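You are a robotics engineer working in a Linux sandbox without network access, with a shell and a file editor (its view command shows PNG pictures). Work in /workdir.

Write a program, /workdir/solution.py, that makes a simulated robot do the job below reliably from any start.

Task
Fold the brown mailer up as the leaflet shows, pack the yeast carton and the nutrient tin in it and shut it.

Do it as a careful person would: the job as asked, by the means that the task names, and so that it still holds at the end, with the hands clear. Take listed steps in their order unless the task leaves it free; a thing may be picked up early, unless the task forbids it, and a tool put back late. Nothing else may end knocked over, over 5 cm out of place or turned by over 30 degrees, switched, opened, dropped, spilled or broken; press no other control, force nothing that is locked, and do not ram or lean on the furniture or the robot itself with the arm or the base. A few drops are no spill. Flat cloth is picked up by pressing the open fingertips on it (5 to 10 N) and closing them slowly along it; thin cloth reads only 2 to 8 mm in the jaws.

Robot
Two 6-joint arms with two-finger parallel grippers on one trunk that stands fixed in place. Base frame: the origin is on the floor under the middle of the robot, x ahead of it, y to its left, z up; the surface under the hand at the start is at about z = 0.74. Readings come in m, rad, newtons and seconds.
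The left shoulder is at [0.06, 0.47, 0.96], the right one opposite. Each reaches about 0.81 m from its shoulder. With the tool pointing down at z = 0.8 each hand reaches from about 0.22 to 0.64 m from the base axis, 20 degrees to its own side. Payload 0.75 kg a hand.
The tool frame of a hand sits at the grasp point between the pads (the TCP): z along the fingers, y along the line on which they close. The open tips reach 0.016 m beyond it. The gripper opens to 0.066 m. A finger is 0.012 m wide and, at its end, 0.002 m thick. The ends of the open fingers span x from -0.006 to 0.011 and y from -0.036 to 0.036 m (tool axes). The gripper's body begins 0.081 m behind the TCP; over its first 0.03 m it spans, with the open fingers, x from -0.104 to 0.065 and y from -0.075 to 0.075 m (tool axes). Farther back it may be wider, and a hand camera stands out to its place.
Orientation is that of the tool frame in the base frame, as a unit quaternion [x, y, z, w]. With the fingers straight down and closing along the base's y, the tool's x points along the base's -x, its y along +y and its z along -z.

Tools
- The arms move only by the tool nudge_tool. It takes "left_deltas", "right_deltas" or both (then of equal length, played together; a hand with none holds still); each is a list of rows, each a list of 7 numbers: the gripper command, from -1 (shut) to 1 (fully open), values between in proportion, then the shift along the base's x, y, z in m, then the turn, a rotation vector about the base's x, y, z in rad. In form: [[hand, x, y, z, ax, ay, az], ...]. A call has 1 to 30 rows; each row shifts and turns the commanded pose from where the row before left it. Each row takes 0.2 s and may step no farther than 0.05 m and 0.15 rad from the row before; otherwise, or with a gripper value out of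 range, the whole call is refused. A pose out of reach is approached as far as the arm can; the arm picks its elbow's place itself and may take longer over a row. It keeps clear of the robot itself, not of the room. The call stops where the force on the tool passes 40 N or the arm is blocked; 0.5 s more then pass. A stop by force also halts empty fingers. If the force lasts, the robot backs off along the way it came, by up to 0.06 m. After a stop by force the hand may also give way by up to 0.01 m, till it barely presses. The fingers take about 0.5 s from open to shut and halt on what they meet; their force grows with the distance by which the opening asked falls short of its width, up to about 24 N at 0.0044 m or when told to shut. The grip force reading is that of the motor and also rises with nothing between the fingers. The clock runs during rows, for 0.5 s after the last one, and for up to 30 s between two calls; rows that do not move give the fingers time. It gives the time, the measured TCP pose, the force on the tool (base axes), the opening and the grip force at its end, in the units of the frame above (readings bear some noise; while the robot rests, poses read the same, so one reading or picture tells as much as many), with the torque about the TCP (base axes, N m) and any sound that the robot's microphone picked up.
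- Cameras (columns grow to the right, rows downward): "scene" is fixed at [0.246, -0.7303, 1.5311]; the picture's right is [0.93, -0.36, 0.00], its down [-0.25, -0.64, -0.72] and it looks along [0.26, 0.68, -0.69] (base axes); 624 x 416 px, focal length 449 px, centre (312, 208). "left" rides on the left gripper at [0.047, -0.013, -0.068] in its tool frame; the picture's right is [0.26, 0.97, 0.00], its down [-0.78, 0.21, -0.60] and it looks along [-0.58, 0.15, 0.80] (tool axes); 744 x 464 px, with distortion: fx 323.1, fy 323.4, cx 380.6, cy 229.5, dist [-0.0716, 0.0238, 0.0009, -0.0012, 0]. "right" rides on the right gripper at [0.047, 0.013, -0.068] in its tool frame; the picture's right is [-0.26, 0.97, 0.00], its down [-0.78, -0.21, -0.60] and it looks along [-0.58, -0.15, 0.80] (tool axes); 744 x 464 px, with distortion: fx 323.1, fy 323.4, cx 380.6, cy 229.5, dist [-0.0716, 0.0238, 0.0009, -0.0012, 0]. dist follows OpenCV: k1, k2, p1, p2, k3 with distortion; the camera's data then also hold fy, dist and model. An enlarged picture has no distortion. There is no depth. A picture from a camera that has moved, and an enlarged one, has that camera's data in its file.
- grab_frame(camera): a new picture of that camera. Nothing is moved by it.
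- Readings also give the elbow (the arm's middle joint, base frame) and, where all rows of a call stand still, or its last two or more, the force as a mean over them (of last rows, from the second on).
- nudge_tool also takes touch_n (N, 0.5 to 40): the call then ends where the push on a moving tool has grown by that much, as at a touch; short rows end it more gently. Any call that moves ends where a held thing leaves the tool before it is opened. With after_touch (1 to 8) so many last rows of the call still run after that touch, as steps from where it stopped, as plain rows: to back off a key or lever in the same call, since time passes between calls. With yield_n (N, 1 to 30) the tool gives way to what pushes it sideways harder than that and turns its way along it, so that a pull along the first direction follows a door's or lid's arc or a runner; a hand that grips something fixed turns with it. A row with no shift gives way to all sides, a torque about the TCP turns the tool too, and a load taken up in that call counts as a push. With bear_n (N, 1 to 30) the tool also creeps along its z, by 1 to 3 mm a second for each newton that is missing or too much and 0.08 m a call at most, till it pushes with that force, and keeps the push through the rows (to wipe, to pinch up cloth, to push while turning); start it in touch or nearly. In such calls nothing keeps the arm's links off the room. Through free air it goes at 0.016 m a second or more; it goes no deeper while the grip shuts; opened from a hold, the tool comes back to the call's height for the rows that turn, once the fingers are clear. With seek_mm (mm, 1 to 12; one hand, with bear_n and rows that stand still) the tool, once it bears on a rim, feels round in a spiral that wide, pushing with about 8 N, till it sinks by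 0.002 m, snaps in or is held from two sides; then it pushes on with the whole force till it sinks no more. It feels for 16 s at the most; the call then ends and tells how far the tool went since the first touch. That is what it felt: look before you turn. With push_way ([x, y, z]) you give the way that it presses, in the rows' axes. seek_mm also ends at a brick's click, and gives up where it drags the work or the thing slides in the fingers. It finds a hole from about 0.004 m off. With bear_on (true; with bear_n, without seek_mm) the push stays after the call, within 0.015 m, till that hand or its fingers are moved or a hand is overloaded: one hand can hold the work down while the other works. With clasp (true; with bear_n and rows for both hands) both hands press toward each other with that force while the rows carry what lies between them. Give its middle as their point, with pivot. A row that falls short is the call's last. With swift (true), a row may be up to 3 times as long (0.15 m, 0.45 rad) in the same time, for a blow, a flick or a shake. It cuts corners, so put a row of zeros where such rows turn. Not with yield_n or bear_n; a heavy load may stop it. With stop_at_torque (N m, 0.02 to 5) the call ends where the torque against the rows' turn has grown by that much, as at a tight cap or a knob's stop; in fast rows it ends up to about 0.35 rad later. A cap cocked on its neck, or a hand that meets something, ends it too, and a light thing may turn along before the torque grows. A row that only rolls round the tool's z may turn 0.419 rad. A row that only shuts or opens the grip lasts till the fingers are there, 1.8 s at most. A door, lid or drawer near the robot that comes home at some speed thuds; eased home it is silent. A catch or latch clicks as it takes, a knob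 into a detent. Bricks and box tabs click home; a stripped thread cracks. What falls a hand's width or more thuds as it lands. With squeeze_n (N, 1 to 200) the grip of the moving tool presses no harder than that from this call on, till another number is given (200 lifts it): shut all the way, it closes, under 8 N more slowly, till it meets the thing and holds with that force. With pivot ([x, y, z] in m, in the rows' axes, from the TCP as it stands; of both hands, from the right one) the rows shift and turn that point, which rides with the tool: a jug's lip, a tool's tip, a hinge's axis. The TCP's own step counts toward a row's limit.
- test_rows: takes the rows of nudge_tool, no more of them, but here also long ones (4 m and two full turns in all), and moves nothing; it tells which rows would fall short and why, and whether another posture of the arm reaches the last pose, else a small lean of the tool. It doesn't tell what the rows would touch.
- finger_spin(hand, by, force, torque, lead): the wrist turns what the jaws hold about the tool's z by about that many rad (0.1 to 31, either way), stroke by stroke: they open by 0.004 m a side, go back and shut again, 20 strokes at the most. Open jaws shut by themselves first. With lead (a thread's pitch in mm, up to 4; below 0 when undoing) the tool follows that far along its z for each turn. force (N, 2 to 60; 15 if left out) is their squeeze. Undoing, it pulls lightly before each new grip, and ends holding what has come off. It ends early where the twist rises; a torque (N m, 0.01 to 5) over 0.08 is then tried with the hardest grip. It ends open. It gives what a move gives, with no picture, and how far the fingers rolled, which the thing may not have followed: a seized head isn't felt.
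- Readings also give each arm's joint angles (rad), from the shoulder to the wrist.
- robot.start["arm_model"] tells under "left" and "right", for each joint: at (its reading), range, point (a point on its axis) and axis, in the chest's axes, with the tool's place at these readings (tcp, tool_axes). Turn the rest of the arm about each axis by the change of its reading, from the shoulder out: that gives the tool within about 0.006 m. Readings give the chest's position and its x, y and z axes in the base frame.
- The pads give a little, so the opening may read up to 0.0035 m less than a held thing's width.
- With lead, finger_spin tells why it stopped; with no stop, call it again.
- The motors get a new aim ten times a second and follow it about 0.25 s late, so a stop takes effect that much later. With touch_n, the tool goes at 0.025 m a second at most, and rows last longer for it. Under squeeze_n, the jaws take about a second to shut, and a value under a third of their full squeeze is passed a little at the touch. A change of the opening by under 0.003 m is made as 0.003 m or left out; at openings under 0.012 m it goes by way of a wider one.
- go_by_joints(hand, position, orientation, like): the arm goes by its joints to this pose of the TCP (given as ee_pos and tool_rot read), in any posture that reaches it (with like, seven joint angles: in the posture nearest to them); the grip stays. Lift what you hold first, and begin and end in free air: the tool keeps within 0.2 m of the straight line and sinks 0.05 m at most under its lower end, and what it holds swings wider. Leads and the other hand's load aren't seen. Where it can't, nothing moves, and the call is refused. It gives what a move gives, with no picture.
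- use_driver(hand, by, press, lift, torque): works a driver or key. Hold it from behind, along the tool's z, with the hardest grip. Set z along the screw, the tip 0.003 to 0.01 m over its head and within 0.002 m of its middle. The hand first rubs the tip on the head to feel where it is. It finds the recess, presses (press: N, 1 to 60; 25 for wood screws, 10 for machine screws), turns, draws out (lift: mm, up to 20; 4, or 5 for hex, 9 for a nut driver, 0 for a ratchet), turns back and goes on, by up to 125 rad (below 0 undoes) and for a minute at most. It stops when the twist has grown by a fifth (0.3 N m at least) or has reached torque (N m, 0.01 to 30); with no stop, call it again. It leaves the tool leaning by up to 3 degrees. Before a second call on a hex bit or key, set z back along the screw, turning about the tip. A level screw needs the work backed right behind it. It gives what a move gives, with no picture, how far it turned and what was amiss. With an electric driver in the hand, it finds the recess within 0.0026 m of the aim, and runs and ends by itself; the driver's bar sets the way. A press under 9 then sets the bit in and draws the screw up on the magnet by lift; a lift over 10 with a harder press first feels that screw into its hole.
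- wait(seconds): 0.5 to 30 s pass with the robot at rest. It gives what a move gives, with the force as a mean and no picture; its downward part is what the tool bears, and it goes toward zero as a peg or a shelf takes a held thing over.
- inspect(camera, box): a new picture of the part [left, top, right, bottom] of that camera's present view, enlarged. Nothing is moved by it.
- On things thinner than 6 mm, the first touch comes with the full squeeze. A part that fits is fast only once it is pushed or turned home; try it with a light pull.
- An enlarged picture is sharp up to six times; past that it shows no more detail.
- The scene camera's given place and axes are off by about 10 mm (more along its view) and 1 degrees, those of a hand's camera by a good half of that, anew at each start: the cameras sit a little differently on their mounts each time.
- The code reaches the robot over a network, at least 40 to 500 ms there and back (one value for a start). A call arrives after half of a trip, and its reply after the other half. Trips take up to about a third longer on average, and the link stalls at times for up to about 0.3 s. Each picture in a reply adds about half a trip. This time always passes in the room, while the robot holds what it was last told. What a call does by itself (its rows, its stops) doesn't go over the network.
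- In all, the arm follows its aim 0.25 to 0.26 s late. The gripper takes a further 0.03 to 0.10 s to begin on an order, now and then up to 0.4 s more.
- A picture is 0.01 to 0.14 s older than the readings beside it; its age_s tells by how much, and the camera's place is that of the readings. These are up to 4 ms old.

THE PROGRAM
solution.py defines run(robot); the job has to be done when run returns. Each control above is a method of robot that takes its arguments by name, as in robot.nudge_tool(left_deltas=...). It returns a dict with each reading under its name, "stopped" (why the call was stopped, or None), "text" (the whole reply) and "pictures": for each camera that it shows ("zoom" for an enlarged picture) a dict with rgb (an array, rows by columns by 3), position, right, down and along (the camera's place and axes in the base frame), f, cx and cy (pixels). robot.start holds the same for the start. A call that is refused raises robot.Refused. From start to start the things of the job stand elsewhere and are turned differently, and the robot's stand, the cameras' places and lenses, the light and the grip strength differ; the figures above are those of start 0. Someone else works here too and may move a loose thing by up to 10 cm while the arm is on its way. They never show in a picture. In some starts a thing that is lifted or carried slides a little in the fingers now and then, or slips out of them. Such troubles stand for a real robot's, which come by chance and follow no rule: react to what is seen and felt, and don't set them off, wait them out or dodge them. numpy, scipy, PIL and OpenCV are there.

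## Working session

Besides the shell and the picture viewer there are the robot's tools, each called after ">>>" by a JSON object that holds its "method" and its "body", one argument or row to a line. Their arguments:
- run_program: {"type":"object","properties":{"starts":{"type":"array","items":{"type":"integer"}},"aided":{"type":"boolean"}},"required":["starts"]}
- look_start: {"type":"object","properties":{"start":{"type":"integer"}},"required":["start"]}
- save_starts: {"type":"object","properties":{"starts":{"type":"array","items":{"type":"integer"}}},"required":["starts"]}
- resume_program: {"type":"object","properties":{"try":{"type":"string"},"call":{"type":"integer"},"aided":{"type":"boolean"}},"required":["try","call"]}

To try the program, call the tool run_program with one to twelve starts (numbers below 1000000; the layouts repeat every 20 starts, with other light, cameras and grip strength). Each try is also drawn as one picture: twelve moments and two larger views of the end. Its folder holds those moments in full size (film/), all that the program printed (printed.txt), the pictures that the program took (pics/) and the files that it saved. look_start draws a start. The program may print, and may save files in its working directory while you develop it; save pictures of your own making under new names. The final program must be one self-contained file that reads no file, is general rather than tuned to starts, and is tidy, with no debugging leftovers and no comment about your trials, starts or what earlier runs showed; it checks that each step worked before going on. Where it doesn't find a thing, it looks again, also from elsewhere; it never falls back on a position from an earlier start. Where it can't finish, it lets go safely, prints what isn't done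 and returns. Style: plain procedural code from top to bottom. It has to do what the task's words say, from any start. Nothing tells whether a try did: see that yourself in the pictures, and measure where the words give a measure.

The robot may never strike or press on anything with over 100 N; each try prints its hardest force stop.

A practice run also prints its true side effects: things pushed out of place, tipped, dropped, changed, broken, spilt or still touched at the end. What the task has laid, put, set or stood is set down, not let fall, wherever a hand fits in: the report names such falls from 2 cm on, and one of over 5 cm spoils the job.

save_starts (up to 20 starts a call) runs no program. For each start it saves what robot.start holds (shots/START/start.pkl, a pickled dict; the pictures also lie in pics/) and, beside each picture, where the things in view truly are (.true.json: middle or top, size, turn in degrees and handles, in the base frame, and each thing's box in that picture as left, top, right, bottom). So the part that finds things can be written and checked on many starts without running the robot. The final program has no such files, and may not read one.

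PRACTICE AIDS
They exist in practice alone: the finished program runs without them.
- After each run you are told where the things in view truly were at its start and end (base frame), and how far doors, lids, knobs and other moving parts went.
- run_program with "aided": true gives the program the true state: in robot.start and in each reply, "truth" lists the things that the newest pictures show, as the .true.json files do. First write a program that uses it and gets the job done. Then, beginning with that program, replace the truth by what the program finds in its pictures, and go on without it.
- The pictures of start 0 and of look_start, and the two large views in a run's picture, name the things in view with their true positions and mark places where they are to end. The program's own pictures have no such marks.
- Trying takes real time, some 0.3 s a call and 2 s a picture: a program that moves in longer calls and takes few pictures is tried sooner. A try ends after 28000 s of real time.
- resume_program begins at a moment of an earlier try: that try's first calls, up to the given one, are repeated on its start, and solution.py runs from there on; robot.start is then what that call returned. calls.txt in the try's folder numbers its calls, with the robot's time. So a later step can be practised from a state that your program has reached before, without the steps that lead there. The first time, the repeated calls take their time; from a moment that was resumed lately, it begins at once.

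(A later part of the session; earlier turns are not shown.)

```bash
cd /workdir && ls && wc -l src/*.py && cat src/a_motion.py
```

```text
__pycache__
ba.py
cal1.py
cal2.py
chk.py
dev.py
ed.py
fitj.py
fitj2.py
fitj3.py
flt.sh
hz.py
kin.py
lg.py
pics
rect.py
runs
sh.sh
shots
sm.sh
solution.py
src
src_bak1
src_bak2
src_bak3
st.py
start0
sv.py
t1.py
t10.py
t11.py
t12.py
t13.py
t14.py
t2.py
t3.py
t4.py
t5.py
t6.py
t7.py
t8.py
t9.py
tools_sheet.py
top.py
v
vis.py
  244 src/a_motion.py
  120 src/b_model.py
  238 src/c_vision.py
  117 src/d_prepare.py
  395 src/e_fold.py
   79 src/f_lid.py
  172 src/g_goods.py
  168 src/h_job.py
 1533 total
"""Fold the mailer as its leaflet shows, pack the carton and the tin, and shut the lid.

Lengths are in metres, folds and leans in degrees. The mailer's frame has its origin on the table
under the middle of the base, u toward the lid, v to the left and z up.
"""
import re
from contextlib import suppress
from types import SimpleNamespace

import cv2
import numpy as np
from scipy.optimize import least_squares
from scipy.spatial.transform import Rotation

HANDS = ("left", "right")
SIDE = {"left": 1, "right": -1}
OTHER = {"left": "right", "right": "left"}
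TABLE = 0.74
UP = np.array([0.0, 0.0, 1.0])

# What the program knows: the robot, its last reply, the arms, the mailer's place and folds, the goods' places,
# the sounds heard, each camera's tint of grey and the hand that is at work.
S = SimpleNamespace(robot=None, reply=None, arm={}, place=None, fold={}, goods={}, heard="", neutral={}, busy=None)


class Unfinished(Exception):
    """A step could not be brought about."""


def turn(vector):
    return Rotation.from_rotvec(vector).as_matrix()


def turn_between(old, new):
    return Rotation.from_matrix(new @ old.T).as_rotvec()


def sin(degrees):
    return np.sin(np.radians(degrees))


def cos(degrees):
    return np.cos(np.radians(degrees))


# ---------------------------------------------------------------- arms

JOINTS = [0, 1, 3, 4, 5, 6]
TIP = np.array([0.0, 0.0, 0.016])  # from the TCP to the middle between the fingertips
OPEN = 0.066
STIFFNESS = np.array([115, 160, 280, 70, 70, 20])  # N m per rad of lag behind the aim
STICTION = np.array([3, 16, 6, 3, 5, 3]) * 1e-3  # lag that a turning joint keeps
DEAD_BAND = np.array([1.2, 1.2, 1.5, 3, 2.5, 6]) * 1e-3
SAG = np.array([0, -18, -5, 0, 0, 0]) * 1e-3  # lag under the arm's own weight
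SAG_DOUBT = np.array([4, 16, 12, 8, 8, 6]) * 1e-3
NO_LOAD = np.zeros(6)


def set_up_arm(hand):
    model = S.reply["arm_model"][hand]
    chest = np.array(S.reply["chest position"]).round(2)
    axes = np.array(model["axis"])[JOINTS]
    S.arm[hand] = SimpleNamespace(
        zero=np.array(model["at"])[JOINTS], limits=np.array(model["range"])[JOINTS],
        points=np.array(model["point"])[JOINTS] + chest, axes=axes / np.linalg.norm(axes, axis=1)[:, None],
        tcp=model["tcp"] + chest, tool=Rotation.from_matrix(np.transpose(model["tool_axes"])).as_matrix(),
        offset=np.zeros(6), mount=np.zeros(6), sag=SAG, gap=OPEN)
    restart_aim(hand)


def forward(arm, q):
    """Fingertip middle, tool axes and Jacobian at the joint angles q."""
    R, t, points, axes = np.eye(3), np.zeros(3), [], []
    for point, axis, step in zip(arm.points, arm.axes, turn(arm.axes * (q - arm.zero)[:, None])):
        points.append(R @ point + t)
        axes.append(R @ axis)
        t, R = t + R @ (point - step @ point), R @ step
    p = R @ (arm.tcp + arm.tool @ TIP) + t
    return p, R @ arm.tool, np.vstack([np.cross(axes, p - np.array(points)).T, np.transpose(axes)])


def inverse(arm, p, R, q):
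    for _ in range(40):
        at, axes, J = forward(arm, q)
        miss = np.r_[p - at, turn_between(axes, R)]
        if np.abs(miss).max() < 1e-5:
            return q
        step = np.linalg.solve(J.T @ J + 1e-6 * np.eye(6), J.T @ miss)
        q = q + step * min(1, 0.3 / np.abs(step).max())
    raise Unfinished("a pose lies out of the arm's reach")


def read_pose(hand):
    R = Rotation.from_quat(S.reply[hand + "_tool_rot"]).as_matrix()
    return S.reply[hand + "_ee_pos"] + R @ TIP, R


def motors(hand):
    return inverse(S.arm[hand], *read_pose(hand), np.array(S.reply[hand + "_joint angles"])[JOINTS])


def true_pose(hand):
    return forward(S.arm[hand], motors(hand) + S.arm[hand].offset)[:2]


def restart_aim(hand, row=NO_LOAD):
    """Take the arm as it stands for what it was told, less what it ran on along the row in which it was stopped."""
    arm, q = S.arm[hand], motors(hand)
    p, R, J = forward(arm, q + arm.offset)
    lag = np.clip(-1.25 * np.linalg.lstsq(J, row, rcond=0.02)[0], arm.sag - STICTION, arm.sag + STICTION)
    arm.told, arm.q, arm.stuck, arm.way = forward(arm, q + lag)[:2], q, q, np.zeros(6)
    arm.goal, arm.adrift = dict(p=p, R=R, gap=arm.gap, load=NO_LOAD), True


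def posture(arm, p, R):
    """The joint angles for a pose, with the wrist bent the usual way."""
    q = inverse(arm, p, R, np.array([np.arctan2(*(p - arm.points[0])[1::-1]) * arm.axes[0, 2], 0.3, 1.4, 0, 1, 0]))
    if q[4] < 0:
        q[3:] = q[3] + np.pi, -q[4], q[5] + np.pi
    return (q + np.pi) % (2 * np.pi) - np.pi


def take_post(hand, pose):
    """Go by the joints to a pose in free air. From then on the arm's commanded pose is known exactly."""
    p, R = pose["p"], pose["R"]
    S.reply = S.robot.go_by_joints(hand=hand, position=(p - R @ TIP).tolist(), orientation=Rotation.from_matrix(R).as_quat().tolist(),
                                   like=np.insert(posture(S.arm[hand], p, R), 2, 0).tolist())
    restart_aim(hand)
    S.arm[hand].told, S.arm[hand].adrift = (p, R), False


def attitude(heading, lean=(0, 0)):
    """Tool pointing down, its camera looking toward heading, then leant so that the fingers point
    by lean = (along x, along y) degrees away from the vertical."""
    return turn(np.radians([lean[1], -lean[0], 0])) @ turn(UP * np.radians(heading)) @ np.diag([-1.0, 1.0, -1.0])


def heading_and_lean(hand, R):
    """The reverse of attitude, with the heading inside the range of this hand's wrist."""
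    level = np.hypot(*R[:2, 2]) + 1e-12
    lean = np.degrees(np.arctan2(level, -R[2, 2])) * R[:2, 2] / level
    x, y, _ = R[:, 0] @ attitude(0, lean)
    least = -180 - 51 * SIDE[hand]
    return np.r_[(np.degrees(np.arctan2(-y, x)) - least) % 360 + least, lean]


def route(hand, *stops, step=0.04):
    """Evenly spaced waypoints through the stops; a stop names what changes of p, R, gap and load, and may set the step."""
    points, last = [], S.arm[hand].goal
    for stop in stops:
        goal = {**last, **stop}
        pace = goal.pop("step", step)
        old, new = heading_and_lean(hand, last["R"]), heading_and_lean(hand, goal["R"])
        count = int(max(np.linalg.norm(goal["p"] - last["p"]) / pace, np.linalg.norm(new - old) / min(7.5, 460 * pace),
                        np.linalg.norm(goal["load"] - last["load"]) / 3) + 0.999) or 1
        for share in np.arange(1, count + 1) / count:
            point = {key: last[key] + (goal[key] - last[key]) * share for key in ("p", "gap", "load")}
            heading, *lean = old + (new - old) * share
            points.append(dict(point, R=attitude(heading, lean), fold=goal.get("fold"), place=goal.get("place")))
        last = goal
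    return points


def rows_for(hand, points):
    """Rows that aim past each waypoint by what the soft joints lag under friction, weight and load."""
    arm, rows = S.arm[hand], []
    for point in points:
        arm.q = inverse(arm, point["p"], point["R"], arm.q + arm.offset) - arm.offset
        ahead = arm.q - arm.stuck
        turning = (np.abs(ahead) > DEAD_BAND) | (ahead * arm.way > 1e-4)
        arm.way, arm.stuck = np.where(turning, np.sign(ahead), arm.way), np.where(turning, arm.q, arm.stuck)
        arm.turned |= turning
        torque = forward(arm, arm.q)[2].T @ point["load"]
        p, R, _ = forward(arm, arm.stuck + arm.sag + STICTION * arm.way + torque / STIFFNESS)
        shift, swing = p - R @ TIP - arm.told[0] + arm.told[1] @ TIP, turn_between(arm.told[1], R)
        count = int(max(np.linalg.norm(shift) / 0.049, np.linalg.norm(swing) / 0.149)) + 1
        grip = np.clip(2 * point["gap"] / OPEN - 1, -1, 1)
        rows += [np.r_[grip, shift / count, swing / count].tolist()] * count
        arm.told, arm.goal, arm.gap = (p, R), point, point["gap"]
    return rows


def follow(routes, rest=0, carrying=False, **options):
    """Play the hands' routes together and rest for so many rows. Card that slides in the jaws is no reason to stop."""
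    S.busy = next(iter(routes))
    for hand in routes:
        S.arm[hand].turned = np.zeros(6, bool)
    rows = {hand: rows_for(hand, points) for hand, points in routes.items()}
    count = max(map(len, rows.values())) + rest
    for own in rows.values():
        own += [[own[-1][0]] + [0.0] * 6] * (count - len(own))
    for first in range(0, count, 30):
        S.reply = S.robot.nudge_tool(**{hand + "_deltas": own[first:first + 30] for hand, own in rows.items()}, **options)
        S.heard += S.reply["text"]
        if S.reply["stopped"] or "out of reach" in S.reply["text"]:
            slid = re.search(r"row (\d+).*left the tool", S.reply["stopped"] or "")
            done = first + int(slid[1]) - 1 if slid else count - 1
            for hand in routes:
                restart_aim(hand, rows[hand][done][1:])
            if carrying or not slid:
                raise Unfinished("a hand was stopped on its way")
            return follow({hand: points[min(done, len(points) - 1):] for hand, points in routes.items()}, rest, **options)


def move(hand, *stops, step=0.04, rest=0, **options):
    return follow({hand: route(hand, *stops, step=step)}, rest, **options)


def settle(*hands, within=0.001):
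    """In free air, learn the arms' sag from where they rest, and correct until they are at their goals."""
    for _ in range(4):
        off = []
        for hand in hands:
            arm, q = S.arm[hand], motors(hand)
            arm.sag = np.clip(arm.sag + 0.7 * arm.turned * (arm.stuck - q), SAG - SAG_DOUBT, SAG + SAG_DOUBT)
            arm.stuck, arm.turned = q, np.zeros(6, bool)
            if np.linalg.norm(true_pose(hand)[0] - arm.goal["p"]) > within:
                off.append(hand)
        if not off:
            return
        follow({hand: [S.arm[hand].goal] for hand in off}, rest=1)


def arrive(hand, *stops, within=0.001):
    move(hand, *stops, rest=2)
    settle(hand, within=within)


def backed(pose, by, **more):
    """The pose drawn back along its fingers."""
    return dict(pose, p=pose["p"] - by * pose["R"][:, 2], **more)


def lifted(pose, by, **more):
    return dict(pose, p=pose["p"] + by * UP, **more)


def pushing(force, arm=(0, 0, 0)):
    """The load of a force put out at the end of arm, counted from between the fingertips."""
    return np.r_[force, np.cross(arm, force)]


def pressing(force):
    return pushing(-force * UP)
```

```bash
cd /workdir && cat src/b_model.py src/c_vision.py
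```

```text
# ---------------------------------------------------------------- the mailer's shape

BOARD = 0.0029


def arc(u, v, radius, start, end, count):
    return [(u + radius * cos(a), v + radius * sin(a)) for a in np.linspace(start, end, count)]


def die_cut():
    """Each panel's parent, a point of its crease, the way it extends and its outline (given in mm)."""
    def mirrored(half, by):
        return half + [(u * by[0], v * by[1]) for u, v in half[::-1]]

    panels = {"base": (None, (0, 0), (1, 0), mirrored([(-61.5, 93.3), (61.5, 93.3)], (1, -1)))}
    for name, parent, u, half in (
            ("front", "base", -61.5, [(-61.5, 90), (-121.7, 90)] + arc(-121.7, 0, 10.6, 90, 15, 4)),
            ("back", "base", 61.5, [(61.5, 90), (121.7, 90), (121.7, 83.6), (122.8, 83.6)]),
            ("lid", "back", 122.8, [(122.8, 82), (242.4, 82)]),
            ("tuck", "lid", 242.4, [(242.4, 76.9)] + arc(274.5, 56, 20.9, 90, 0, 5))):
        panels[name] = (parent, (u, 0), (np.sign(u), 0), mirrored(half, (1, -1)))
    ear = [(64.4, 90), (64.4, 142.4), (68, 146.4), (103.9, 146.4), (117.6, 121.6), (119.5, 90)]
    wing = [(124.2, 82), (130, 98.9), (143.7, 113.3), (158.2, 123.8), (174.9, 133.1), (216.3, 133.1), (234.2, 82)]
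    inner = [(58.4, 161.1), (55.5, 218.7), (43.8, 218.7), (42.2, 221.8), (22.2, 221.8), (20.6, 218.7)]
    for hand, s in SIDE.items():
        for name, parent, outline in (
                ("front ear", "front", [(-u, v) for u, v in ear]), ("back ear", "back", ear), ("wing", "lid", wing),
                ("outer", "base", mirrored([(61.5, 93.3), (62.6, 99), (62.6, 154.1)], (-1, 1))),
                ("top", hand + " outer", mirrored([(58.4, 154.1), (58.4, 161.1)], (-1, 1))),
                ("inner", hand + " top", mirrored(inner, (-1, 1)))):
            panels[hand + " " + name] = (parent, (0, s * outline[0][1]), (0, s), [(u, s * v) for u, v in outline])
    return {name: SimpleNamespace(parent=parent, crease=np.r_[at, 0] / 1000, way=np.r_[way, 0.0], outline=np.array(outline) / 1000)
            for name, (parent, at, way, outline) in panels.items()}


PANELS = die_cut()
NAMES = list(PANELS)
SLOTS = [np.array([(19.3, 83.8), (45.1, 83.8), (45.1, 88.6), (19.3, 88.6)]) * (a, b) / 1000 for a in (1, -1) for b in (1, -1)]
SHAPES = list(enumerate(panel.outline for panel in PANELS.values()))


def chart_cell(points):
    return np.clip(np.round((points[..., :2] + (0.13, 0.23)) * 4000), 0, (1759, 1839)).astype(np.int32)


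def draw_chart():
    """The flat blank as a raster of panel numbers."""
    chart = np.full((1840, 1760), -1, np.int16)
    for number, outline in SHAPES + [(-1, slot) for slot in SLOTS]:
        cv2.fillPoly(chart, [chart_cell(outline)], number)
    return chart


CHART = draw_chart()


def panel_at(points):
    cell = chart_cell(points)
    return CHART[cell[..., 1], cell[..., 0]]


def sample_edges():
    """Points along the cut edges and the backs of the creases, with their panel, direction and outward normal."""
    rows = []
    for number, outline in SHAPES + [(0, slot) for slot in SLOTS]:
        parent = PANELS[NAMES[number]].parent
        for a, b in zip(outline, np.roll(outline, -1, 0)):
            length = np.linalg.norm(b - a)
            count, along = round(length / 0.003), (b - a) / length
            for point in a + np.outer((np.arange(count) + 0.5) / max(count, 1), b - a):
                for out in (along[::-1] * (1, -1), along[::-1] * (-1, 1)):
                    beyond = panel_at(point + 0.0007 * out)
                    if beyond < 0:
                        rows.append(np.r_[point, 0, along, 0, out, 0, number, 1])
                    elif NAMES[beyond] == parent:
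                        rows.append(np.r_[point + 0.0012 * out, -0.0012, along, 0, out, -1, number, 0])
    rows = np.array(rows)
    return SimpleNamespace(at=rows[:, :3], along=rows[:, 3:6], out=rows[:, 6:9], panel=rows[:, 9].astype(int), cut=rows[:, 10] > 0)


EDGES = sample_edges()


def box_axes(place=None):
    return turn(UP * (S.place if place is None else place)[2])


def spot(u, v, z=0.0):
    """A point of the mailer's frame in the robot's."""
    return np.r_[S.place[:2], TABLE] + box_axes() @ (u, v, z)


def panel_poses(place, fold):
    """For each panel, the rotation and shift that take it from the flat blank to where it is."""
    poses = {"base": (box_axes(place), np.r_[place[:2], TABLE + BOARD / 2])}
    for name in NAMES[1:]:
        panel = PANELS[name]
        R, t = poses[panel.parent]
        bend = turn(np.radians(fold[name]) * np.array([panel.way[1], -panel.way[0], 0]))
        poses[name] = (R @ bend, t + R @ (panel.crease - bend @ panel.crease))
    return np.array([R for R, _ in poses.values()]), np.array([t for _, t in poses.values()])


def placed(poses, panel, points):
    return np.einsum("nij,nj->ni", poses[0][panel], points) + poses[1][panel]


def cast(origin, rays, poses):
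    """The first panel that each ray meets, or -1."""
    first, nearest = np.full(len(rays), -1), np.full(len(rays), 9.0)
    for (number, outline), R, t in zip(SHAPES, *poses):
        o, (u, v, w) = (origin - t) @ R, R.T @ rays.T
        far = (np.sign(o[2]) * BOARD / 2 - o[2]) / (w + 1e-12)
        u, v, low, high = o[0] + u * far, o[1] + v * far, outline.min(0), outline.max(0)
        hit = np.flatnonzero((u > low[0]) & (u < high[0]) & (v > low[1]) & (v < high[1]) & (far > 0) & (far < nearest))
        hit = hit[panel_at(np.c_[u[hit], v[hit]]) == number]
        first[hit], nearest[hit] = number, far[hit]
    return first


# ---------------------------------------------------------------- seeing

def box_corners(x, y, z):
    return np.array([(a, b, c) for a in x for b in y for c in z], float)


def hand_hulls(gap):
    """Convex pieces of a hand, measured from the middle between its fingertips: two fingers, then the body."""
    fingers = [np.vstack([box_corners((-wide, wide), (s * gap / 2, s * (gap / 2 + thick)), (z,))
                          for z, wide, thick in ((0, 0.006, 0.003), (-0.066, 0.03, 0.028), (-0.097, 0.035, 0.045))])
               for s in (1, -1)]
    return fingers + [box_corners((-0.104, 0.065), (-0.075, 0.075), (-0.097, -0.16)),
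                      box_corners((-0.05, 0.05), (-0.05, 0.05), (-0.16, -0.25))]


def pixels(view, points):
    x, y, z = np.moveaxis((points - view.origin) @ view.axes, -1, 0)
    x, y = x / np.maximum(z, 1e-3), y / np.maximum(z, 1e-3)
    r = np.minimum(x * x + y * y, 2.5)
    k1, k2, p1, p2, _ = view.dist
    gain = 1 + k1 * r + k2 * r * r
    bent = np.stack([x * gain + 2 * p1 * x * y + p2 * (r + 2 * x * x), y * gain + 2 * p2 * x * y + p1 * (r + 2 * y * y)], -1)
    return np.where(z[..., None] > 0.01, bent * view.K.diagonal()[:2] + view.K[:2, 2], -999)


def rays_through(view, points):
    flat = cv2.undistortPointsIter(points.reshape(-1, 1, 2).astype(float), view.K, view.dist, None, None, (3, 12, 1e-6))
    return np.c_[flat[:, 0], np.ones(len(flat))] @ view.axes.T


def pick(image, points, outside=0):
    points = np.atleast_2d(points.T).T.astype(np.float32)
    grid = points if points.ndim == 3 else points[:, None]
    values = cv2.remap(image, grid[..., 0], grid[..., 1], cv2.INTER_LINEAR, borderValue=outside)
    return values if points.ndim == 3 else values[:, 0]


def camera_pose(view, offset, mount):
    p, R, _ = forward(S.arm[view.camera], view.q + offset)
    return p + R @ (view.seat + mount[:3]), R @ turn(mount[3:]) @ view.seat_axes


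def make_view(camera, picture):
    """A picture with its camera's best known pose, a measure of brownness and a mask of the hands."""
    rgb = np.float32(picture["rgb"])
    r, g, b = np.moveaxis(cv2.blur(rgb, (3, 3)), -1, 0)
    tint = (r - b) / (r + b + 20)
    card = (tint > S.neutral.setdefault(camera, np.percentile(tint, 25)) + 0.12) & (g > 0.5 * r) & (g < 1.08 * r) & (g - b > 0.3 * (r - g))
    view = SimpleNamespace(
        camera=camera, rgb=picture["rgb"], origin=np.array(picture["position"]), dist=np.array(picture.get("dist", np.zeros(5))),
        axes=Rotation.from_matrix(np.c_[picture["right"], picture["down"], picture["along"]]).as_matrix(),
        K=np.array([[picture["f"], 0, picture["cx"]], [0, picture.get("fy", picture["f"]), picture["cy"]], [0, 0, 1]]),
        brown=np.minimum(rgb[..., 0], 20 + 5 * np.clip(rgb[..., 0] - rgb[..., 2], 0, None)),
        card=card.astype(np.uint8), hidden=np.zeros(card.shape, np.uint8))
    if camera in HANDS:
        p, R = read_pose(camera)
        view.q, view.seat, view.seat_axes = motors(camera), (view.origin - p) @ R, R.T @ view.axes
        view.origin, view.axes = camera_pose(view, S.arm[camera].offset, S.arm[camera].mount)
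    for hand in HANDS:
        p, R = true_pose(hand)
        for hull in hand_hulls(S.reply[hand + "_finger_gap"])[:2 if hand == camera else 4]:
            cloud = np.vstack([hull[:, None] * share + hull * (1 - share) for share in (0.25, 0.5)]).reshape(-1, 3)
            corners = pixels(view, cloud @ R.T + p)
            corners = corners[corners[:, 0] != -999]
            if len(corners):
                outline = cv2.convexHull(np.clip(corners, -4000, 4000).astype(np.int32))
                cv2.fillConvexPoly(view.hidden, outline, 1)
                cv2.polylines(view.hidden, [outline], True, 1, 14)
    rows, columns = (2 + 5 * index for index in np.nonzero(view.hidden[2::5, 2::5] == 0))
    view.rays, view.on_card, view.shade = rays_through(view, np.c_[columns, rows]), card[rows, columns], np.log(r[rows, columns] + 10)
    return view


def look(camera):
    return make_view(camera, S.robot.grab_frame(camera=camera)["pictures"][camera])


def outline_in(view, poses):
    """The edge samples that show against the room: their panel, place on it, pixel, direction and outward normal."""
    R, at = poses[0][EDGES.panel], placed(poses, EDGES.panel, EDGES.at)
    along, out = (np.einsum("nij,nj->ni", R, part) for part in (EDGES.along, EDGES.out))
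    sight = (view.origin - at) / np.linalg.norm(view.origin - at, axis=1)[:, None]
    facing = np.sum(sight * R[:, :, 2], 1)
    face = EDGES.at + np.outer(np.sign(facing) * EDGES.cut, UP * BOARD / 2)
    lit = EDGES.cut & (out[:, 2] > 0.4) & (np.sum(sight * out, 1) > 0)  # a cut that faces up is as bright as the card
    corner = np.where(lit[:, None], face * (1, 1, -1), face)
    at = placed(poses, EDGES.panel, corner)
    p = pixels(view, at)
    tangent = pixels(view, at + 1e-4 * along) - p
    tangent /= np.linalg.norm(tangent, axis=1)[:, None] + 1e-12
    normal = tangent[:, ::-1] * (1, -1)
    normal *= np.sign(np.sum(normal * (pixels(view, at + 1e-4 * out) - p), 1))[:, None]
    inside = cast(view.origin, placed(poses, EDGES.panel, face - 0.0025 * EDGES.out) - view.origin, poses)
    free = (pick(view.hidden, p, outside=1) == 0) & np.where(EDGES.cut, (inside == EDGES.panel) & (np.abs(facing) > 0.1), inside >= 0)
    for beyond in (1.5, 4):
        free &= cast(view.origin, rays_through(view, p + beyond * normal), poses) < 0
    return EDGES.panel[free], corner[free], p[free], tangent[free], normal[free]


def match_edges(view, poses, reach):
    """Find the card's rim in the picture, within reach pixels of where it should show."""
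    panel, corner, p, tangent, normal = outline_in(view, poses)
    if not len(panel):
        return SimpleNamespace(panel=panel, corner=corner, at=p, normal=normal, sought=panel)
    steps = np.arange(-reach - 2, reach + 2.1, 0.5)
    line = p[:, None] + normal[:, None] * steps[:, None]
    profile = sum(pick(view.brown, line + tangent[:, None] * aside) for aside in (-1.5, 0, 1.5)) / 3
    drop = (profile[:, :-4] - profile[:, 4:]) * (pick(view.hidden, line[:, 2:-2], outside=1) == 0)
    best = np.clip(np.argmax(drop * (1 - 0.3 * (steps[2:-2] / reach) ** 2), 1), 1, drop.shape[1] - 2)
    a, b, c = (drop[np.arange(len(best)), best + k] for k in (-1, 0, 1))
    shift = steps[best + 2] - 0.35 + 0.5 * np.clip(0.5 * (a - c) / np.minimum(a - 2 * b + c, -1e-6), -1, 1)
    found = b > 12
    return SimpleNamespace(panel=panel[found], corner=corner[found], at=(p + normal * shift[:, None])[found], normal=normal[found], sought=panel)


def fit_mailer(views, place, fold, loose, slack, reaches):
    """Fit the mailer's place and the loose folds to the views. loose gives each fold's doubt in degrees, slack
    that of the place and of the cameras' positions and axes. The views keep their fitted poses."""
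    names = list(loose)
    doubt = np.r_[slack[0], slack[0], 6 * slack[0], [loose[name] for name in names], np.tile(np.repeat(slack[1:], 3), len(views))]
    given = [(view.origin, view.axes) for view in views]

    def apply(x):
        for view, (origin, axes), change in zip(views, given, x[3 + len(names):].reshape(-1, 6)):
            view.origin, view.axes = origin + change[:3], turn(change[3:]) @ axes
        return place + x[:3], {**fold, **{name: fold[name] + change for name, change in zip(names, x[3:])}}

    def misses(x):
        poses = panel_poses(*apply(x * doubt))
        return np.concatenate([np.sum((pixels(view, placed(poses, m.panel, m.corner)) - m.at) * m.normal, 1)
                               for view, m in zip(views, matches)])

    x = np.zeros(len(doubt))
    for reach in reaches:
        poses = panel_poses(*apply(x * doubt))
        matches = [match_edges(view, poses, reach) for view in views]
        miss = misses(x)
        J = np.array([(misses(x + 1e-3 * unit) - miss) / 1e-3 for unit in np.eye(len(x))]).T
        step = np.zeros(len(x))
        for width in (0.7, 0.5, 0.3, 0.2):
            weight = 0.25 / (1 + ((miss + J @ step) / (reach * width)) ** 2) ** 2
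            step = -np.linalg.solve(J.T @ (J * weight[:, None]) + np.eye(len(x)), J.T @ (weight * miss) + x)
        x = x + step
    near = np.abs(misses(x)) < 1.5
    place, fold = apply(x * doubt)
    return SimpleNamespace(place=place, fold=fold, count=near.sum(), share=near.sum() / max(1, sum(len(m.sought) for m in matches)))


def misfit(views, place, fold, shaded=False):
    """How badly the mailer, so placed and folded, explains the views: it should cover what is brown and, if shaded, show each panel in one shade."""
    poses, total = panel_poses(place, fold), 0.0
    for view in views:
        panel = cast(view.origin, view.rays, poses)
        total += np.sum((panel >= 0) != view.on_card)
        for number in range(len(NAMES) * shaded):
            shade = view.shade[(panel == number) & view.on_card]
            total += np.minimum(4 * np.abs(shade - shade.mean()), 0.8).sum() if len(shade) else 0
    return total


def search_place(views, place, fold):
    best = misfit(views, place, fold)
    for step in (0.03, 0.015, 0.007, 0.003):
        while True:
            near = [place + way * step * (1, 1, 6) for way in np.vstack([np.eye(3), -np.eye(3)])]
            scores = [misfit(views, other, fold) for other in near]
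            if min(scores) > best - 4:
                break
            place, best = near[np.argmin(scores)], min(scores)
    return place


def search_folds(views, place, fold, names):
    """Try each named fold through its range; it leaves what is expected only for a clearly better fit."""
    expected = fold
    for changes in (np.arange(-120, 121, 8), np.arange(-12, 13, 3)):
        for name in names:
            angles = np.unique(np.clip(fold[name] + changes, 0, 104))
            scores = [misfit(views, place, {**fold, name: angle}, "ear" in name) + 0.15 * abs(angle - expected[name]) for angle in angles]
            fold = {**fold, name: angles[np.argmin(scores)]}
    return {name: expected[name] if "ear" in name and abs(angle - expected[name]) < 22 else angle for name, angle in fold.items()}


def find_blank(views):
    """Search the table for the flat blank's shape."""
    cell = 0.004
    x, y = np.meshgrid(np.arange(-0.2, 0.9, cell), np.arange(-0.7, 0.7, cell), indexing="ij")
    votes = np.zeros(x.shape, np.float32)
    for view in views:
        p = pixels(view, np.stack([x, y, np.full(x.shape, TABLE)], -1))
        trust = 1 if view.camera in HANDS else 0.3
        votes += trust * np.where(pick(view.card, p), 1, -0.5) * (pick(view.hidden, p, outside=1) == 0)
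    around = np.stack(np.meshgrid(*[np.arange(-80, 81) * cell] * 2, 0, indexing="ij"), -1)[:, :, 0]
    best = (-np.inf, None)
    for yaw in np.radians(np.arange(-90, 91, 3)):
        shape = (panel_at(around @ turn(UP * yaw)) >= 0).astype(np.float32)
        score = cv2.matchTemplate(votes, 1.5 * shape - 0.5 * cv2.dilate(shape, np.ones((11, 11))), cv2.TM_CCORR)
        i, j = np.unravel_index(score.argmax(), score.shape)
        if score[i, j] > best[0]:
            best = (score[i, j], np.array([x[i + 80, 0], y[0, j + 80], yaw]))
    return best[1]


def fit_arms(views):
    """From views of the flat blank, find each arm's joint offsets, each camera's seat and the blank's place."""
    seen = []
    for view in views:
        fit = fit_mailer([view], S.place, S.fold, {}, (1e-6, 0.02, 0.1), (40, 30, 20, 12, 8, 5, 3, 3))
        if fit.count > 120 and fit.share > 0.75:
            seen.append(view)
    if min(sum(view.camera == hand for view in seen) for hand in HANDS) < 4:
        return False
    doubt = np.r_[np.tile(np.r_[0.012, 0.008, 0.008, 0.03, 0.015, 0.02, [0.004] * 3, [0.008] * 3], 2), 0.02, 0.02, 0.05]
    middle = spot(0, 0)

    def misses(x):
        y, parts = x * doubt, [0.4 * x]
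        for view in seen:
            own = y[12 * HANDS.index(view.camera):]
            origin, axes = camera_pose(view, own[:6], own[6:12])
            moved = turn(UP * y[26])
            error = turn_between(moved @ view.axes, axes)
            shift = origin - (middle + moved @ (view.origin - middle) + (y[24], y[25], 0))
            parts += [1000 * (shift + np.cross(error, 0.13 * axes[:, 2])), 100 * error]
        return np.concatenate(parts)

    fit = least_squares(misses, np.zeros(27), loss="soft_l1")
    if np.percentile(np.abs(fit.fun), 90) > 1.3:
        return False
    y = fit.x * doubt
    for hand, own in zip(HANDS, y[:24].reshape(2, 12)):
        arm = S.arm[hand]
        arm.offset, arm.mount = own[:6], own[6:]
        arm.goal = dict(arm.goal, **dict(zip("pR", forward(arm, arm.q + arm.offset))))
    S.place = S.place + y[24:]
    return True
```

```bash
cd /workdir && cat src/d_prepare.py && sed -n 1,230p src/e_fold.py
```

```text
# ---------------------------------------------------------------- keeping track of the mailer

# Places (x, y, turn) of the mailer at which both arms reach what a step needs.
NEAR_PLACE, FAR_PLACE, LEFT_PLACE, MID_PLACE = np.array([(0.332, 0.07, 0), (0.383, 0.125, 0), (0.33, 0.15, 0), (0.36, 0.09, 0)])

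# Fingertip place (u, v, z), heading and lean of the left hand for each calibration view; the right hand mirrors them.
SURVEY = (((-0.05, 0.16, 0.13), -45, (0, 0)), ((-0.06, 0.13, 0.07), 0, (-15, -25)), ((0.04, 0.19, 0.08), -90, (25, 10)),
          ((0.12, 0.13, 0.10), -150, (10, -10)), ((0.05, 0.13, 0.07), -100, (-15, -25)), ((0.0, 0.2, 0.07), -70, (5, -40)))


def grip_pose(heading, lean=(0, 0)):
    """An attitude given in the mailer's frame."""
    return box_axes() @ attitude(heading, lean)


def viewing(hand, target, bearing, distance=0.38):
    """The pose from which the hand's camera, looking along bearing, sees the target clear of the fingers."""
    s = SIDE[hand]
    R = turn(UP * np.radians(bearing - 10 * s)) @ attitude(0, (12, 0))
    return dict(p=target - R @ (distance * np.array([-0.40, 0.11 * s, 0.91]) + (0.047, -0.013 * s, -0.084)), R=R, gap=OPEN, load=NO_LOAD)


def overlooking(hand, bearing=80):
    x, y = np.clip(S.place[:2], (0.33, 0.03), (0.42, 0.2))
    return viewing(hand, np.array([x, y + 0.05 * SIDE[hand], TABLE]), -SIDE[hand] * bearing)


def look_from_both(poses):
    follow({hand: route(hand, pose) for hand, pose in poses.items()}, rest=4)
    return [look(hand) for hand in HANDS]


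def man_posts():
    """Bring each arm whose commanded pose has become uncertain to its post above the mailer."""
    for hand in HANDS:
        if S.arm[hand].adrift:
            with suppress(Unfinished):
                move(hand, overlooking(hand))
            with suppress(S.robot.Refused):
                take_post(hand, overlooking(hand))


def locate_blank():
    for bearing in (60, 85, 45):
        views = look_from_both({hand: overlooking(hand, bearing) for hand in HANDS})
        fit = fit_mailer(views, find_blank(views + [look("scene")]), S.fold, {}, (0.02, 0.006, 0.03), (30, 20, 12, 8, 5, 3))
        if fit.count > 150 and fit.share > 0.6:
            S.place = fit.place
            return
    raise Unfinished("the flat mailer was not found")


def calibrate_arms():
    for _ in range(3):
        locate_blank()
        views = []
        for (u, v, z), heading, lean in SURVEY:
            views += look_from_both({hand: dict(p=np.r_[NEAR_PLACE[:2], TABLE] + (u, s * v, z), R=attitude(s * heading, (lean[0], s * lean[1])))
                                     for hand, s in SIDE.items()})
        if fit_arms(views):
            return
    raise Unfinished("the cameras' views of the flat mailer did not agree")


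def examine(*changed):
    """Measure the mailer's place and the folds that may have changed. Where the views don't fit, look from elsewhere."""
    free = ["front", "back", "lid"] if S.fold["left inner"] < 80 else ["lid"]
    man_posts()
    for bearing in (80, 55, 100):
        views = look_from_both({hand: overlooking(hand, bearing) for hand in HANDS})
        place = search_place(views, S.place, S.fold)
        fold = search_folds(views, place, S.fold, changed if bearing == 80 else [*changed, *free])
        fit = fit_mailer(views, place, fold, dict.fromkeys([*changed, *free], 3), (0.006, 0.0007, 0.003), (12, 8, 5, 3, 3))
        if fit.count > 60 and fit.share > 0.56:
            S.place, S.fold = fit.place, fit.fold
            return views
    raise Unfinished("the mailer does not look as it should")


def check_unmoved(hand, unsure=()):
    """Make sure by this hand's camera that nobody has moved the mailer. Returns the view and the folds that fit it."""
    views = [look(hand)]
    fold = search_folds(views, S.place, S.fold, unsure)
    here, elsewhere = (misfit(views, place, fold) / len(views[0].rays) for place in (S.place, search_place(views, S.place, fold)))
    if here > 1.5 * elsewhere + 0.035:
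        raise Unfinished("the mailer has been moved")
    return views, fold


def glance(hand, loose={}):
    """Correct the mailer's place, and the loose folds, by what this hand's camera sees."""
    views, fold = check_unmoved(hand, [name for name in loose if loose[name] > 10])
    fit = fit_mailer(views, S.place, fold, loose, (0.003, 0.0003, 0.002), (16, 10, 6, 4, 3))
    if fit.count > 60 and fit.share > 0.6:
        S.place, S.fold = fit.place, fit.fold


def withdraw():
    """After a mishap: let go and draw back into free air, first the hand at work, then the one that holds the mailer down."""
    for hand in (S.busy, OTHER[S.busy]):
        opened = dict(S.arm[hand].goal, gap=min(S.reply[hand + "_finger_gap"] + 0.02, OPEN), load=NO_LOAD)
        free = backed(opened, np.clip(TABLE + 0.2 - opened["p"][2], 0.03, 0.07), step=0.015)
        with suppress(Unfinished):
            move(hand, dict(load=NO_LOAD), opened, rest=3)
        for stop in (free, lifted(free, 0.05), overlooking(hand)):
            with suppress(Unfinished):
                move(hand, stop, squeeze_n=200)
    man_posts()


def attempt(step, *arguments):
    try:
        step(*arguments)
    except Unfinished:
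        withdraw()


# ---------------------------------------------------------------- ways to fold

def finger_skin():
    """Points on the shut fingers, measured from their tip."""
    ring = np.array([(a, b) for a in np.linspace(-1, 1, 7) for b in np.linspace(-1, 1, 5) if max(abs(a), abs(b)) == 1])
    return np.vstack([np.c_[ring * (0.006 + 0.33 * back, 0.0025 + 0.31 * back), np.full(len(ring), -back)]
                      for back in np.arange(0, 0.066, 0.001)])


SKIN = finger_skin()


def panel_pose(name, folds):
    rotations, shifts = panel_poses(S.place, {**S.fold, **folds})
    return rotations[NAMES.index(name)], shifts[NAMES.index(name)]


def between(keys, step):
    """Rows of numbers between the key rows, at most step apart in their first column."""
    keys = np.array(keys, float)
    rows = [np.linspace(a, b, int(abs(b[0] - a[0]) / step) + 2)[1:] for a, b in zip(keys, keys[1:])]
    return np.vstack([keys[:1]] + rows)


def sprung(top):
    """The fold at which a crease rests after it has been held at top."""
    return 0.62 * (top - 5.5)


def hold(hand, u, v, heading, lean=(0, 0), gap=OPEN, force=16):
    """Press the mailer on the table with the tips of the open fingers."""
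    down = dict(p=spot(u, v, BOARD + 0.006 * sin(np.hypot(*lean))), R=grip_pose(heading, lean), gap=gap)
    move(hand, backed(down, 0.09), rest=2)
    check_unmoved(hand)
    arrive(hand, lifted(down, 0.01, step=0.02), within=0.002)
    move(hand, dict(down, step=0.004), dict(load=pressing(force)))


def work(hand, *stops, rest=0, **options):
    """Move one hand while the other, which holds the mailer down, braces against its push."""
    points, held, braces = route(hand, *stops), S.arm[OTHER[hand]].goal, []
    for point in points:
        push = point["load"] + pushing(point["load"][:3], point["p"] - held["p"]) * (0, 0, 0, 1, 1, 1)
        braces.append(dict(held, fold=None, load=np.where((1, 1, 0, 0, 0, 1), -0.7 * push, held["load"])))
    return follow({hand: points, OTHER[hand]: braces}, rest, **options)


def let_go(hand):
    goal = S.arm[hand].goal
    move(hand, dict(load=NO_LOAD), dict(p=goal["p"] - 0.07 * goal["R"][:, 2], step=0.02))


def lever(hand):
    """Break the front wall's crease: one finger presses inside it, the other takes the cut edge, and the hand tips over.
    The arm adds to the bite, so that the inner finger does not slide into the crease."""
    edge = np.array([-0.1217, 0.072, 0])

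    def posed(angle, weight, bite=0, lifting=0, gap=None):
        R, t = panel_pose("front", {"front": angle})
        pad = spot(*edge + (OPEN - 0.002, 0, BOARD)) + 0.002 * sin(angle) * UP
        span = R @ (edge - 0.0012 * UP) + t - pad
        half = span / np.linalg.norm(span) * (gap or np.linalg.norm(span)) / 2
        load = pushing(box_axes() @ (bite, 0, -weight), -half) + pushing(lifting * R[:, 2], half)
        return dict(p=pad + half, R=grip_pose(-90, (-np.degrees(np.arcsin(span[2] / np.linalg.norm(span))), 0)), gap=gap or 0.045, load=load, fold={"front": angle})

    flat = posed(0, 0, gap=OPEN)
    arrive(hand, lifted(flat, 0.07), lifted(flat, 0.03, step=0.02), within=0.003)
    glance(hand)
    flat = posed(0, 0, gap=OPEN)
    arrive(hand, lifted(flat, 0.007, step=0.01))
    move(hand, dict(flat, step=0.003), posed(0, 14, gap=OPEN))
    move(hand, posed(0, 14, 5), rest=7, squeeze_n=8)
    move(hand, *[posed(angle, 14, 5, np.interp(angle, (0, 10, 30), (1, 4, 2))) for angle in np.r_[1.5, 3, 6, 10:46:5]], rest=2)
    end = posed(45, 0, gap=OPEN)
    move(hand, dict(gap=OPEN), end, backed(end, 0.03, step=0.006), lifted(end, 0.1, R=flat["R"], step=0.03), squeeze_n=200)
    S.fold["front"] = 18


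def pry(hand, crease, panel, edge, way, facing, bite, top):
    """Raise a panel: the closing finger bites on its cut edge, along way, and lifts it by friction."""
    way = np.r_[way, 0] / np.linalg.norm(way)

    def rim(angle):
        R, t = panel_pose(panel, {crease: angle})
        return R @ np.r_[edge, -BOARD / 2] + t

    def posed(angle, gap, force, clear=0.004):
        tool = grip_pose(np.degrees(np.arctan2(way[1], way[0])) + facing, 10 * way[:2])
        inward = box_axes() @ (way * cos(10) + UP * sin(10))
        toe = rim(angle) + under * tool[:, 2] - clear * box_axes() @ way
        return dict(p=toe + inward * OPEN / 2, R=tool, gap=gap, load=pushing(box_axes() @ force, -inward * OPEN / 2), fold={crease: angle})

    under = 0
    beside = posed(S.fold[crease], OPEN, 0 * UP)
    arrive(hand, dict(beside, p=beside["p"] + 0.06 * UP), dict(p=beside["p"] + 0.03 * UP, step=0.02), within=0.003)
    glance(hand, {crease: 4})
    start = S.fold[crease]
    under = np.clip(rim(start)[2] - TABLE, 0, 0.018)
    beside = posed(start, OPEN, 0 * UP)
    arrive(hand, backed(beside, 0.02 + under), backed(beside, 0.006 + under, step=0.01), within=0.0015)
    move(hand, dict(beside, step=0.003), posed(start, OPEN, -4 * UP * (under < 0.004)), rest=1, squeeze_n=bite / 2)
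    work(hand, posed(start, 0.03, 0.5 * bite * way), rest=8)
    top = top if under > 0.004 else 32
    for part in np.array_split(np.r_[start + 1, start + 2, np.arange(start + 4, top + 1, 4)], 1 + (top > 40)):
        work(hand, *[dict(posed(angle, 0.03, 0.5 * bite * way + UP), step=0.005) for angle in part], rest=3)
    move(hand, {}, rest=18 * (top > 40))
    work(hand, *[posed(angle, OPEN, 0 * UP, 0.008) for angle in np.linspace(top, 0.5 * top, 5)], squeeze_n=200)
    move(hand, dict(p=S.arm[hand].goal["p"] + box_axes() @ (0, 0.05 * SIDE[hand], 0.02), step=0.02))
    S.fold[crease] = 8 if top < 40 else 24


def sweep(hand, crease, panel, edge, heading, bite, end, sway=(0, 0), deep=0.012, way=None):
    """Raise a panel with the pad of one open finger, first by friction on its cut edge, then from behind."""
    start, length = S.fold[crease], (edge - PANELS[crease].crease[:2]) @ PANELS[crease].way[:2]
    way = -PANELS[crease].way if way is None else np.r_[way, 0]
    first = np.clip(length * sin(start) - 0.001, 0, deep)

    def posed(angle, force, clear=0.0):
        R, t = panel_pose(panel, {crease: angle})
        tilt = np.interp(angle, (40, 90), (8, 0))
        aslant = np.interp(angle, (50, 150), sway)
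        tool = grip_pose(heading, (tilt * way + aslant * np.cross(UP, way))[:2])
        inward = box_axes() @ (way * cos(tilt) + UP * sin(tilt))
        under = np.interp(angle, (45, 90), (first, max(deep, 0.015))) * (-tool[:, 2] if angle + tilt < 90 else -R @ way)
        toe = R @ np.r_[edge, -BOARD / 2] + t - under - clear * box_axes() @ way + 0.005 * abs(sin(aslant)) * UP
        return dict(p=toe + inward * OPEN / 2, R=tool, gap=OPEN, load=pushing(box_axes() @ force, -inward * OPEN / 2), fold={crease: angle})

    beside = posed(start, 0 * UP, 0.005 + 0.3 * first)
    arrive(hand, backed(beside, 0.07), backed(beside, 0.008, step=0.02), within=0.002)
    work(hand, dict(beside, step=0.003), dict(posed(start, 0 * UP, 0.002), step=0.003))
    for a0, a1 in ((0, 100), (100, 170)):
        if a0 < end and a1 > start:
            work(hand, *[posed(angle, bite * (np.interp(angle, (15, 45), (1, 0.7)) * way + np.interp(angle, (0, 10, 40, 90, 150), (0, 0.5, 0.3, 0, -0.8)) * UP))
                 for angle in np.linspace(max(a0, start), min(end, a1), 16)[1:]], rest=2)
    move(hand, {}, rest=20 * (end > 60))
    back = [posed(angle, 0 * UP, 0.004) for angle in np.linspace(end, 0.5 * end, 6)]
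    work(hand, *back, dict(p=back[-1]["p"] + 0.08 * UP, step=0.02))
    S.fold[crease] = sprung(end - 10)


def pinching(panel, folds, at, toward, facing):
    """The hand's pose with a panel between its pads: the tips at a point of the flat blank, the fingers pointing toward."""
    R, t = panel_pose(panel, folds)
    y, z = facing * UP, np.array([cos(toward), sin(toward), 0])
    return dict(p=R @ np.r_[at, 0] + t, R=R @ np.c_[np.cross(y, z), y, z], fold=folds)


def pinch(hand, panel, at, toward, facing, loose, as_if={}):
    """Take a standing panel between the pads, the hand turned as if the folds were as given."""
    R = pinching(panel, as_if, at, toward, facing)["R"]
    before = backed(dict(pinching(panel, {}, at, toward, facing), R=R), 0.045, gap=0.03)
    arrive(hand, dict(before, p=before["p"] + 0.06 * UP), before, within=0.003)
    glance(hand, loose)
    arrive(hand, dict(pinching(panel, {}, at, toward, facing), R=R, step=0.01), within=0.0015)
    move(hand, dict(gap=0), rest=4)


def unpinch(hand, back=0.025):
    move(hand, dict(load=NO_LOAD), dict(gap=0.024), rest=3)
    free = backed(S.arm[hand].goal, back)
    move(hand, dict(free, step=0.015), dict(p=free["p"] + 0.06 * UP))


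def twist(hand, panel, at, toward, facing, top):
    """Pinch a flap, turn it about its crease, hold it there to set, and ease it back to where it rests."""
    def posed(angle):
        return pinching(panel, {panel: angle}, at, toward, facing)

    pinch(hand, panel, at, toward, facing, {PANELS[panel].parent: 3, panel: 5})
    move(hand, *map(posed, np.linspace(S.fold[panel], top, 24)), rest=18)
    move(hand, *map(posed, np.linspace(top, sprung(top), 9)))
    unpinch(hand)
    S.fold[panel] = sprung(top - 7)


def hold_front(hand):
    """Hold the tray down by its front wall, which is set upright by it."""
    grip = (-0.097, SIDE[hand] * 0.04), -SIDE[hand] * 28, -SIDE[hand]
    pinch(hand, "front", *grip, {"front": 4}, {"front": 92})
    move(hand, dict(pinching("front", {"front": 90}, *grip), step=0.004), dict(load=pressing(12)))


def drag_tray(place):
    """Take the mailer by its standing front wall and slide it over the table."""
    start, grip = S.place, ((-0.1, 0.03), -15, -1)
    pinch("left", "front", *grip, {"front": 4}, {"front": 90})
    S.place = place
    move("left", dict(pinching("front", {"front": 90}, *grip), step=0.008, place=(start + place) / 2), dict(place=place), rest=2)
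    settle("left", within=0.002)
    unpinch("left")


def slide_blank(place):
    """Press the flat blank with both hands, well away from its creases, and slide it toward the place.
    It trails the fingers, so they go a little farther."""
    start = S.place
    place = start + (place - start) / max(1, np.linalg.norm(place[:2] - start[:2]) / 0.1)
    holds = {hand: min([(u, s * v, BOARD) for u, v in ((-0.02, 0.122), (0.03, 0.122), (0.088, 0.115))], key=lambda at: max(0.28 - spot(*at)[0], 0))
             for hand, s in SIDE.items()}
    follow({hand: route(hand, dict(p=spot(*holds[hand]) + 0.07 * UP, R=attitude(0, (0, -s * 8)), gap=0)) for hand, s in SIDE.items()}, rest=2)
    check_unmoved("left")
    follow({hand: route(hand, dict(p=spot(*holds[hand]) + 0.015 * UP)) for hand in HANDS}, rest=2)
    settle(*HANDS, within=0.003)
    stops = {hand: [dict(p=spot(*holds[hand]), step=0.004, place=start), dict(load=pressing(10))] for hand in HANDS}
    count = int(max(np.linalg.norm(place[:2] - start[:2]) / 0.006, abs(place[2] - start[2]) / 0.04)) + 1
    for share in np.linspace(0, 1.08, count + 1)[1:]:
        S.place = start + (place - start) * share
        for hand in HANDS:
            way = spot(*holds[hand]) - stops[hand][0]["p"]
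            stops[hand].append(dict(p=spot(*holds[hand]), load=pressing(10) + pushing(6 * way / (np.linalg.norm(way) + 0.003)), place=S.place))
    follow({hand: route(hand, *stops[hand]) for hand in HANDS}, rest=2)
    follow({hand: route(hand, dict(load=NO_LOAD), dict(p=spot(*holds[hand]) + 0.07 * UP, step=0.015, place=place)) for hand in HANDS})
    S.place = place


def bring(place):
    for slack in (1, 1, 1, 1.3, 1.3, 1.6, 2, 2):
        if np.all(np.abs(S.place - place) < slack * np.array([0.008, 0.015, 0.05])):
            return
        attempt(slide_blank if S.fold["front"] < 60 else drag_tray, place)
        examine()
    raise Unfinished("the mailer would not slide into reach")


BACK_GRIP = ("right back ear", (0.094, -0.131), 149, -1)


def set_back(angle):
```

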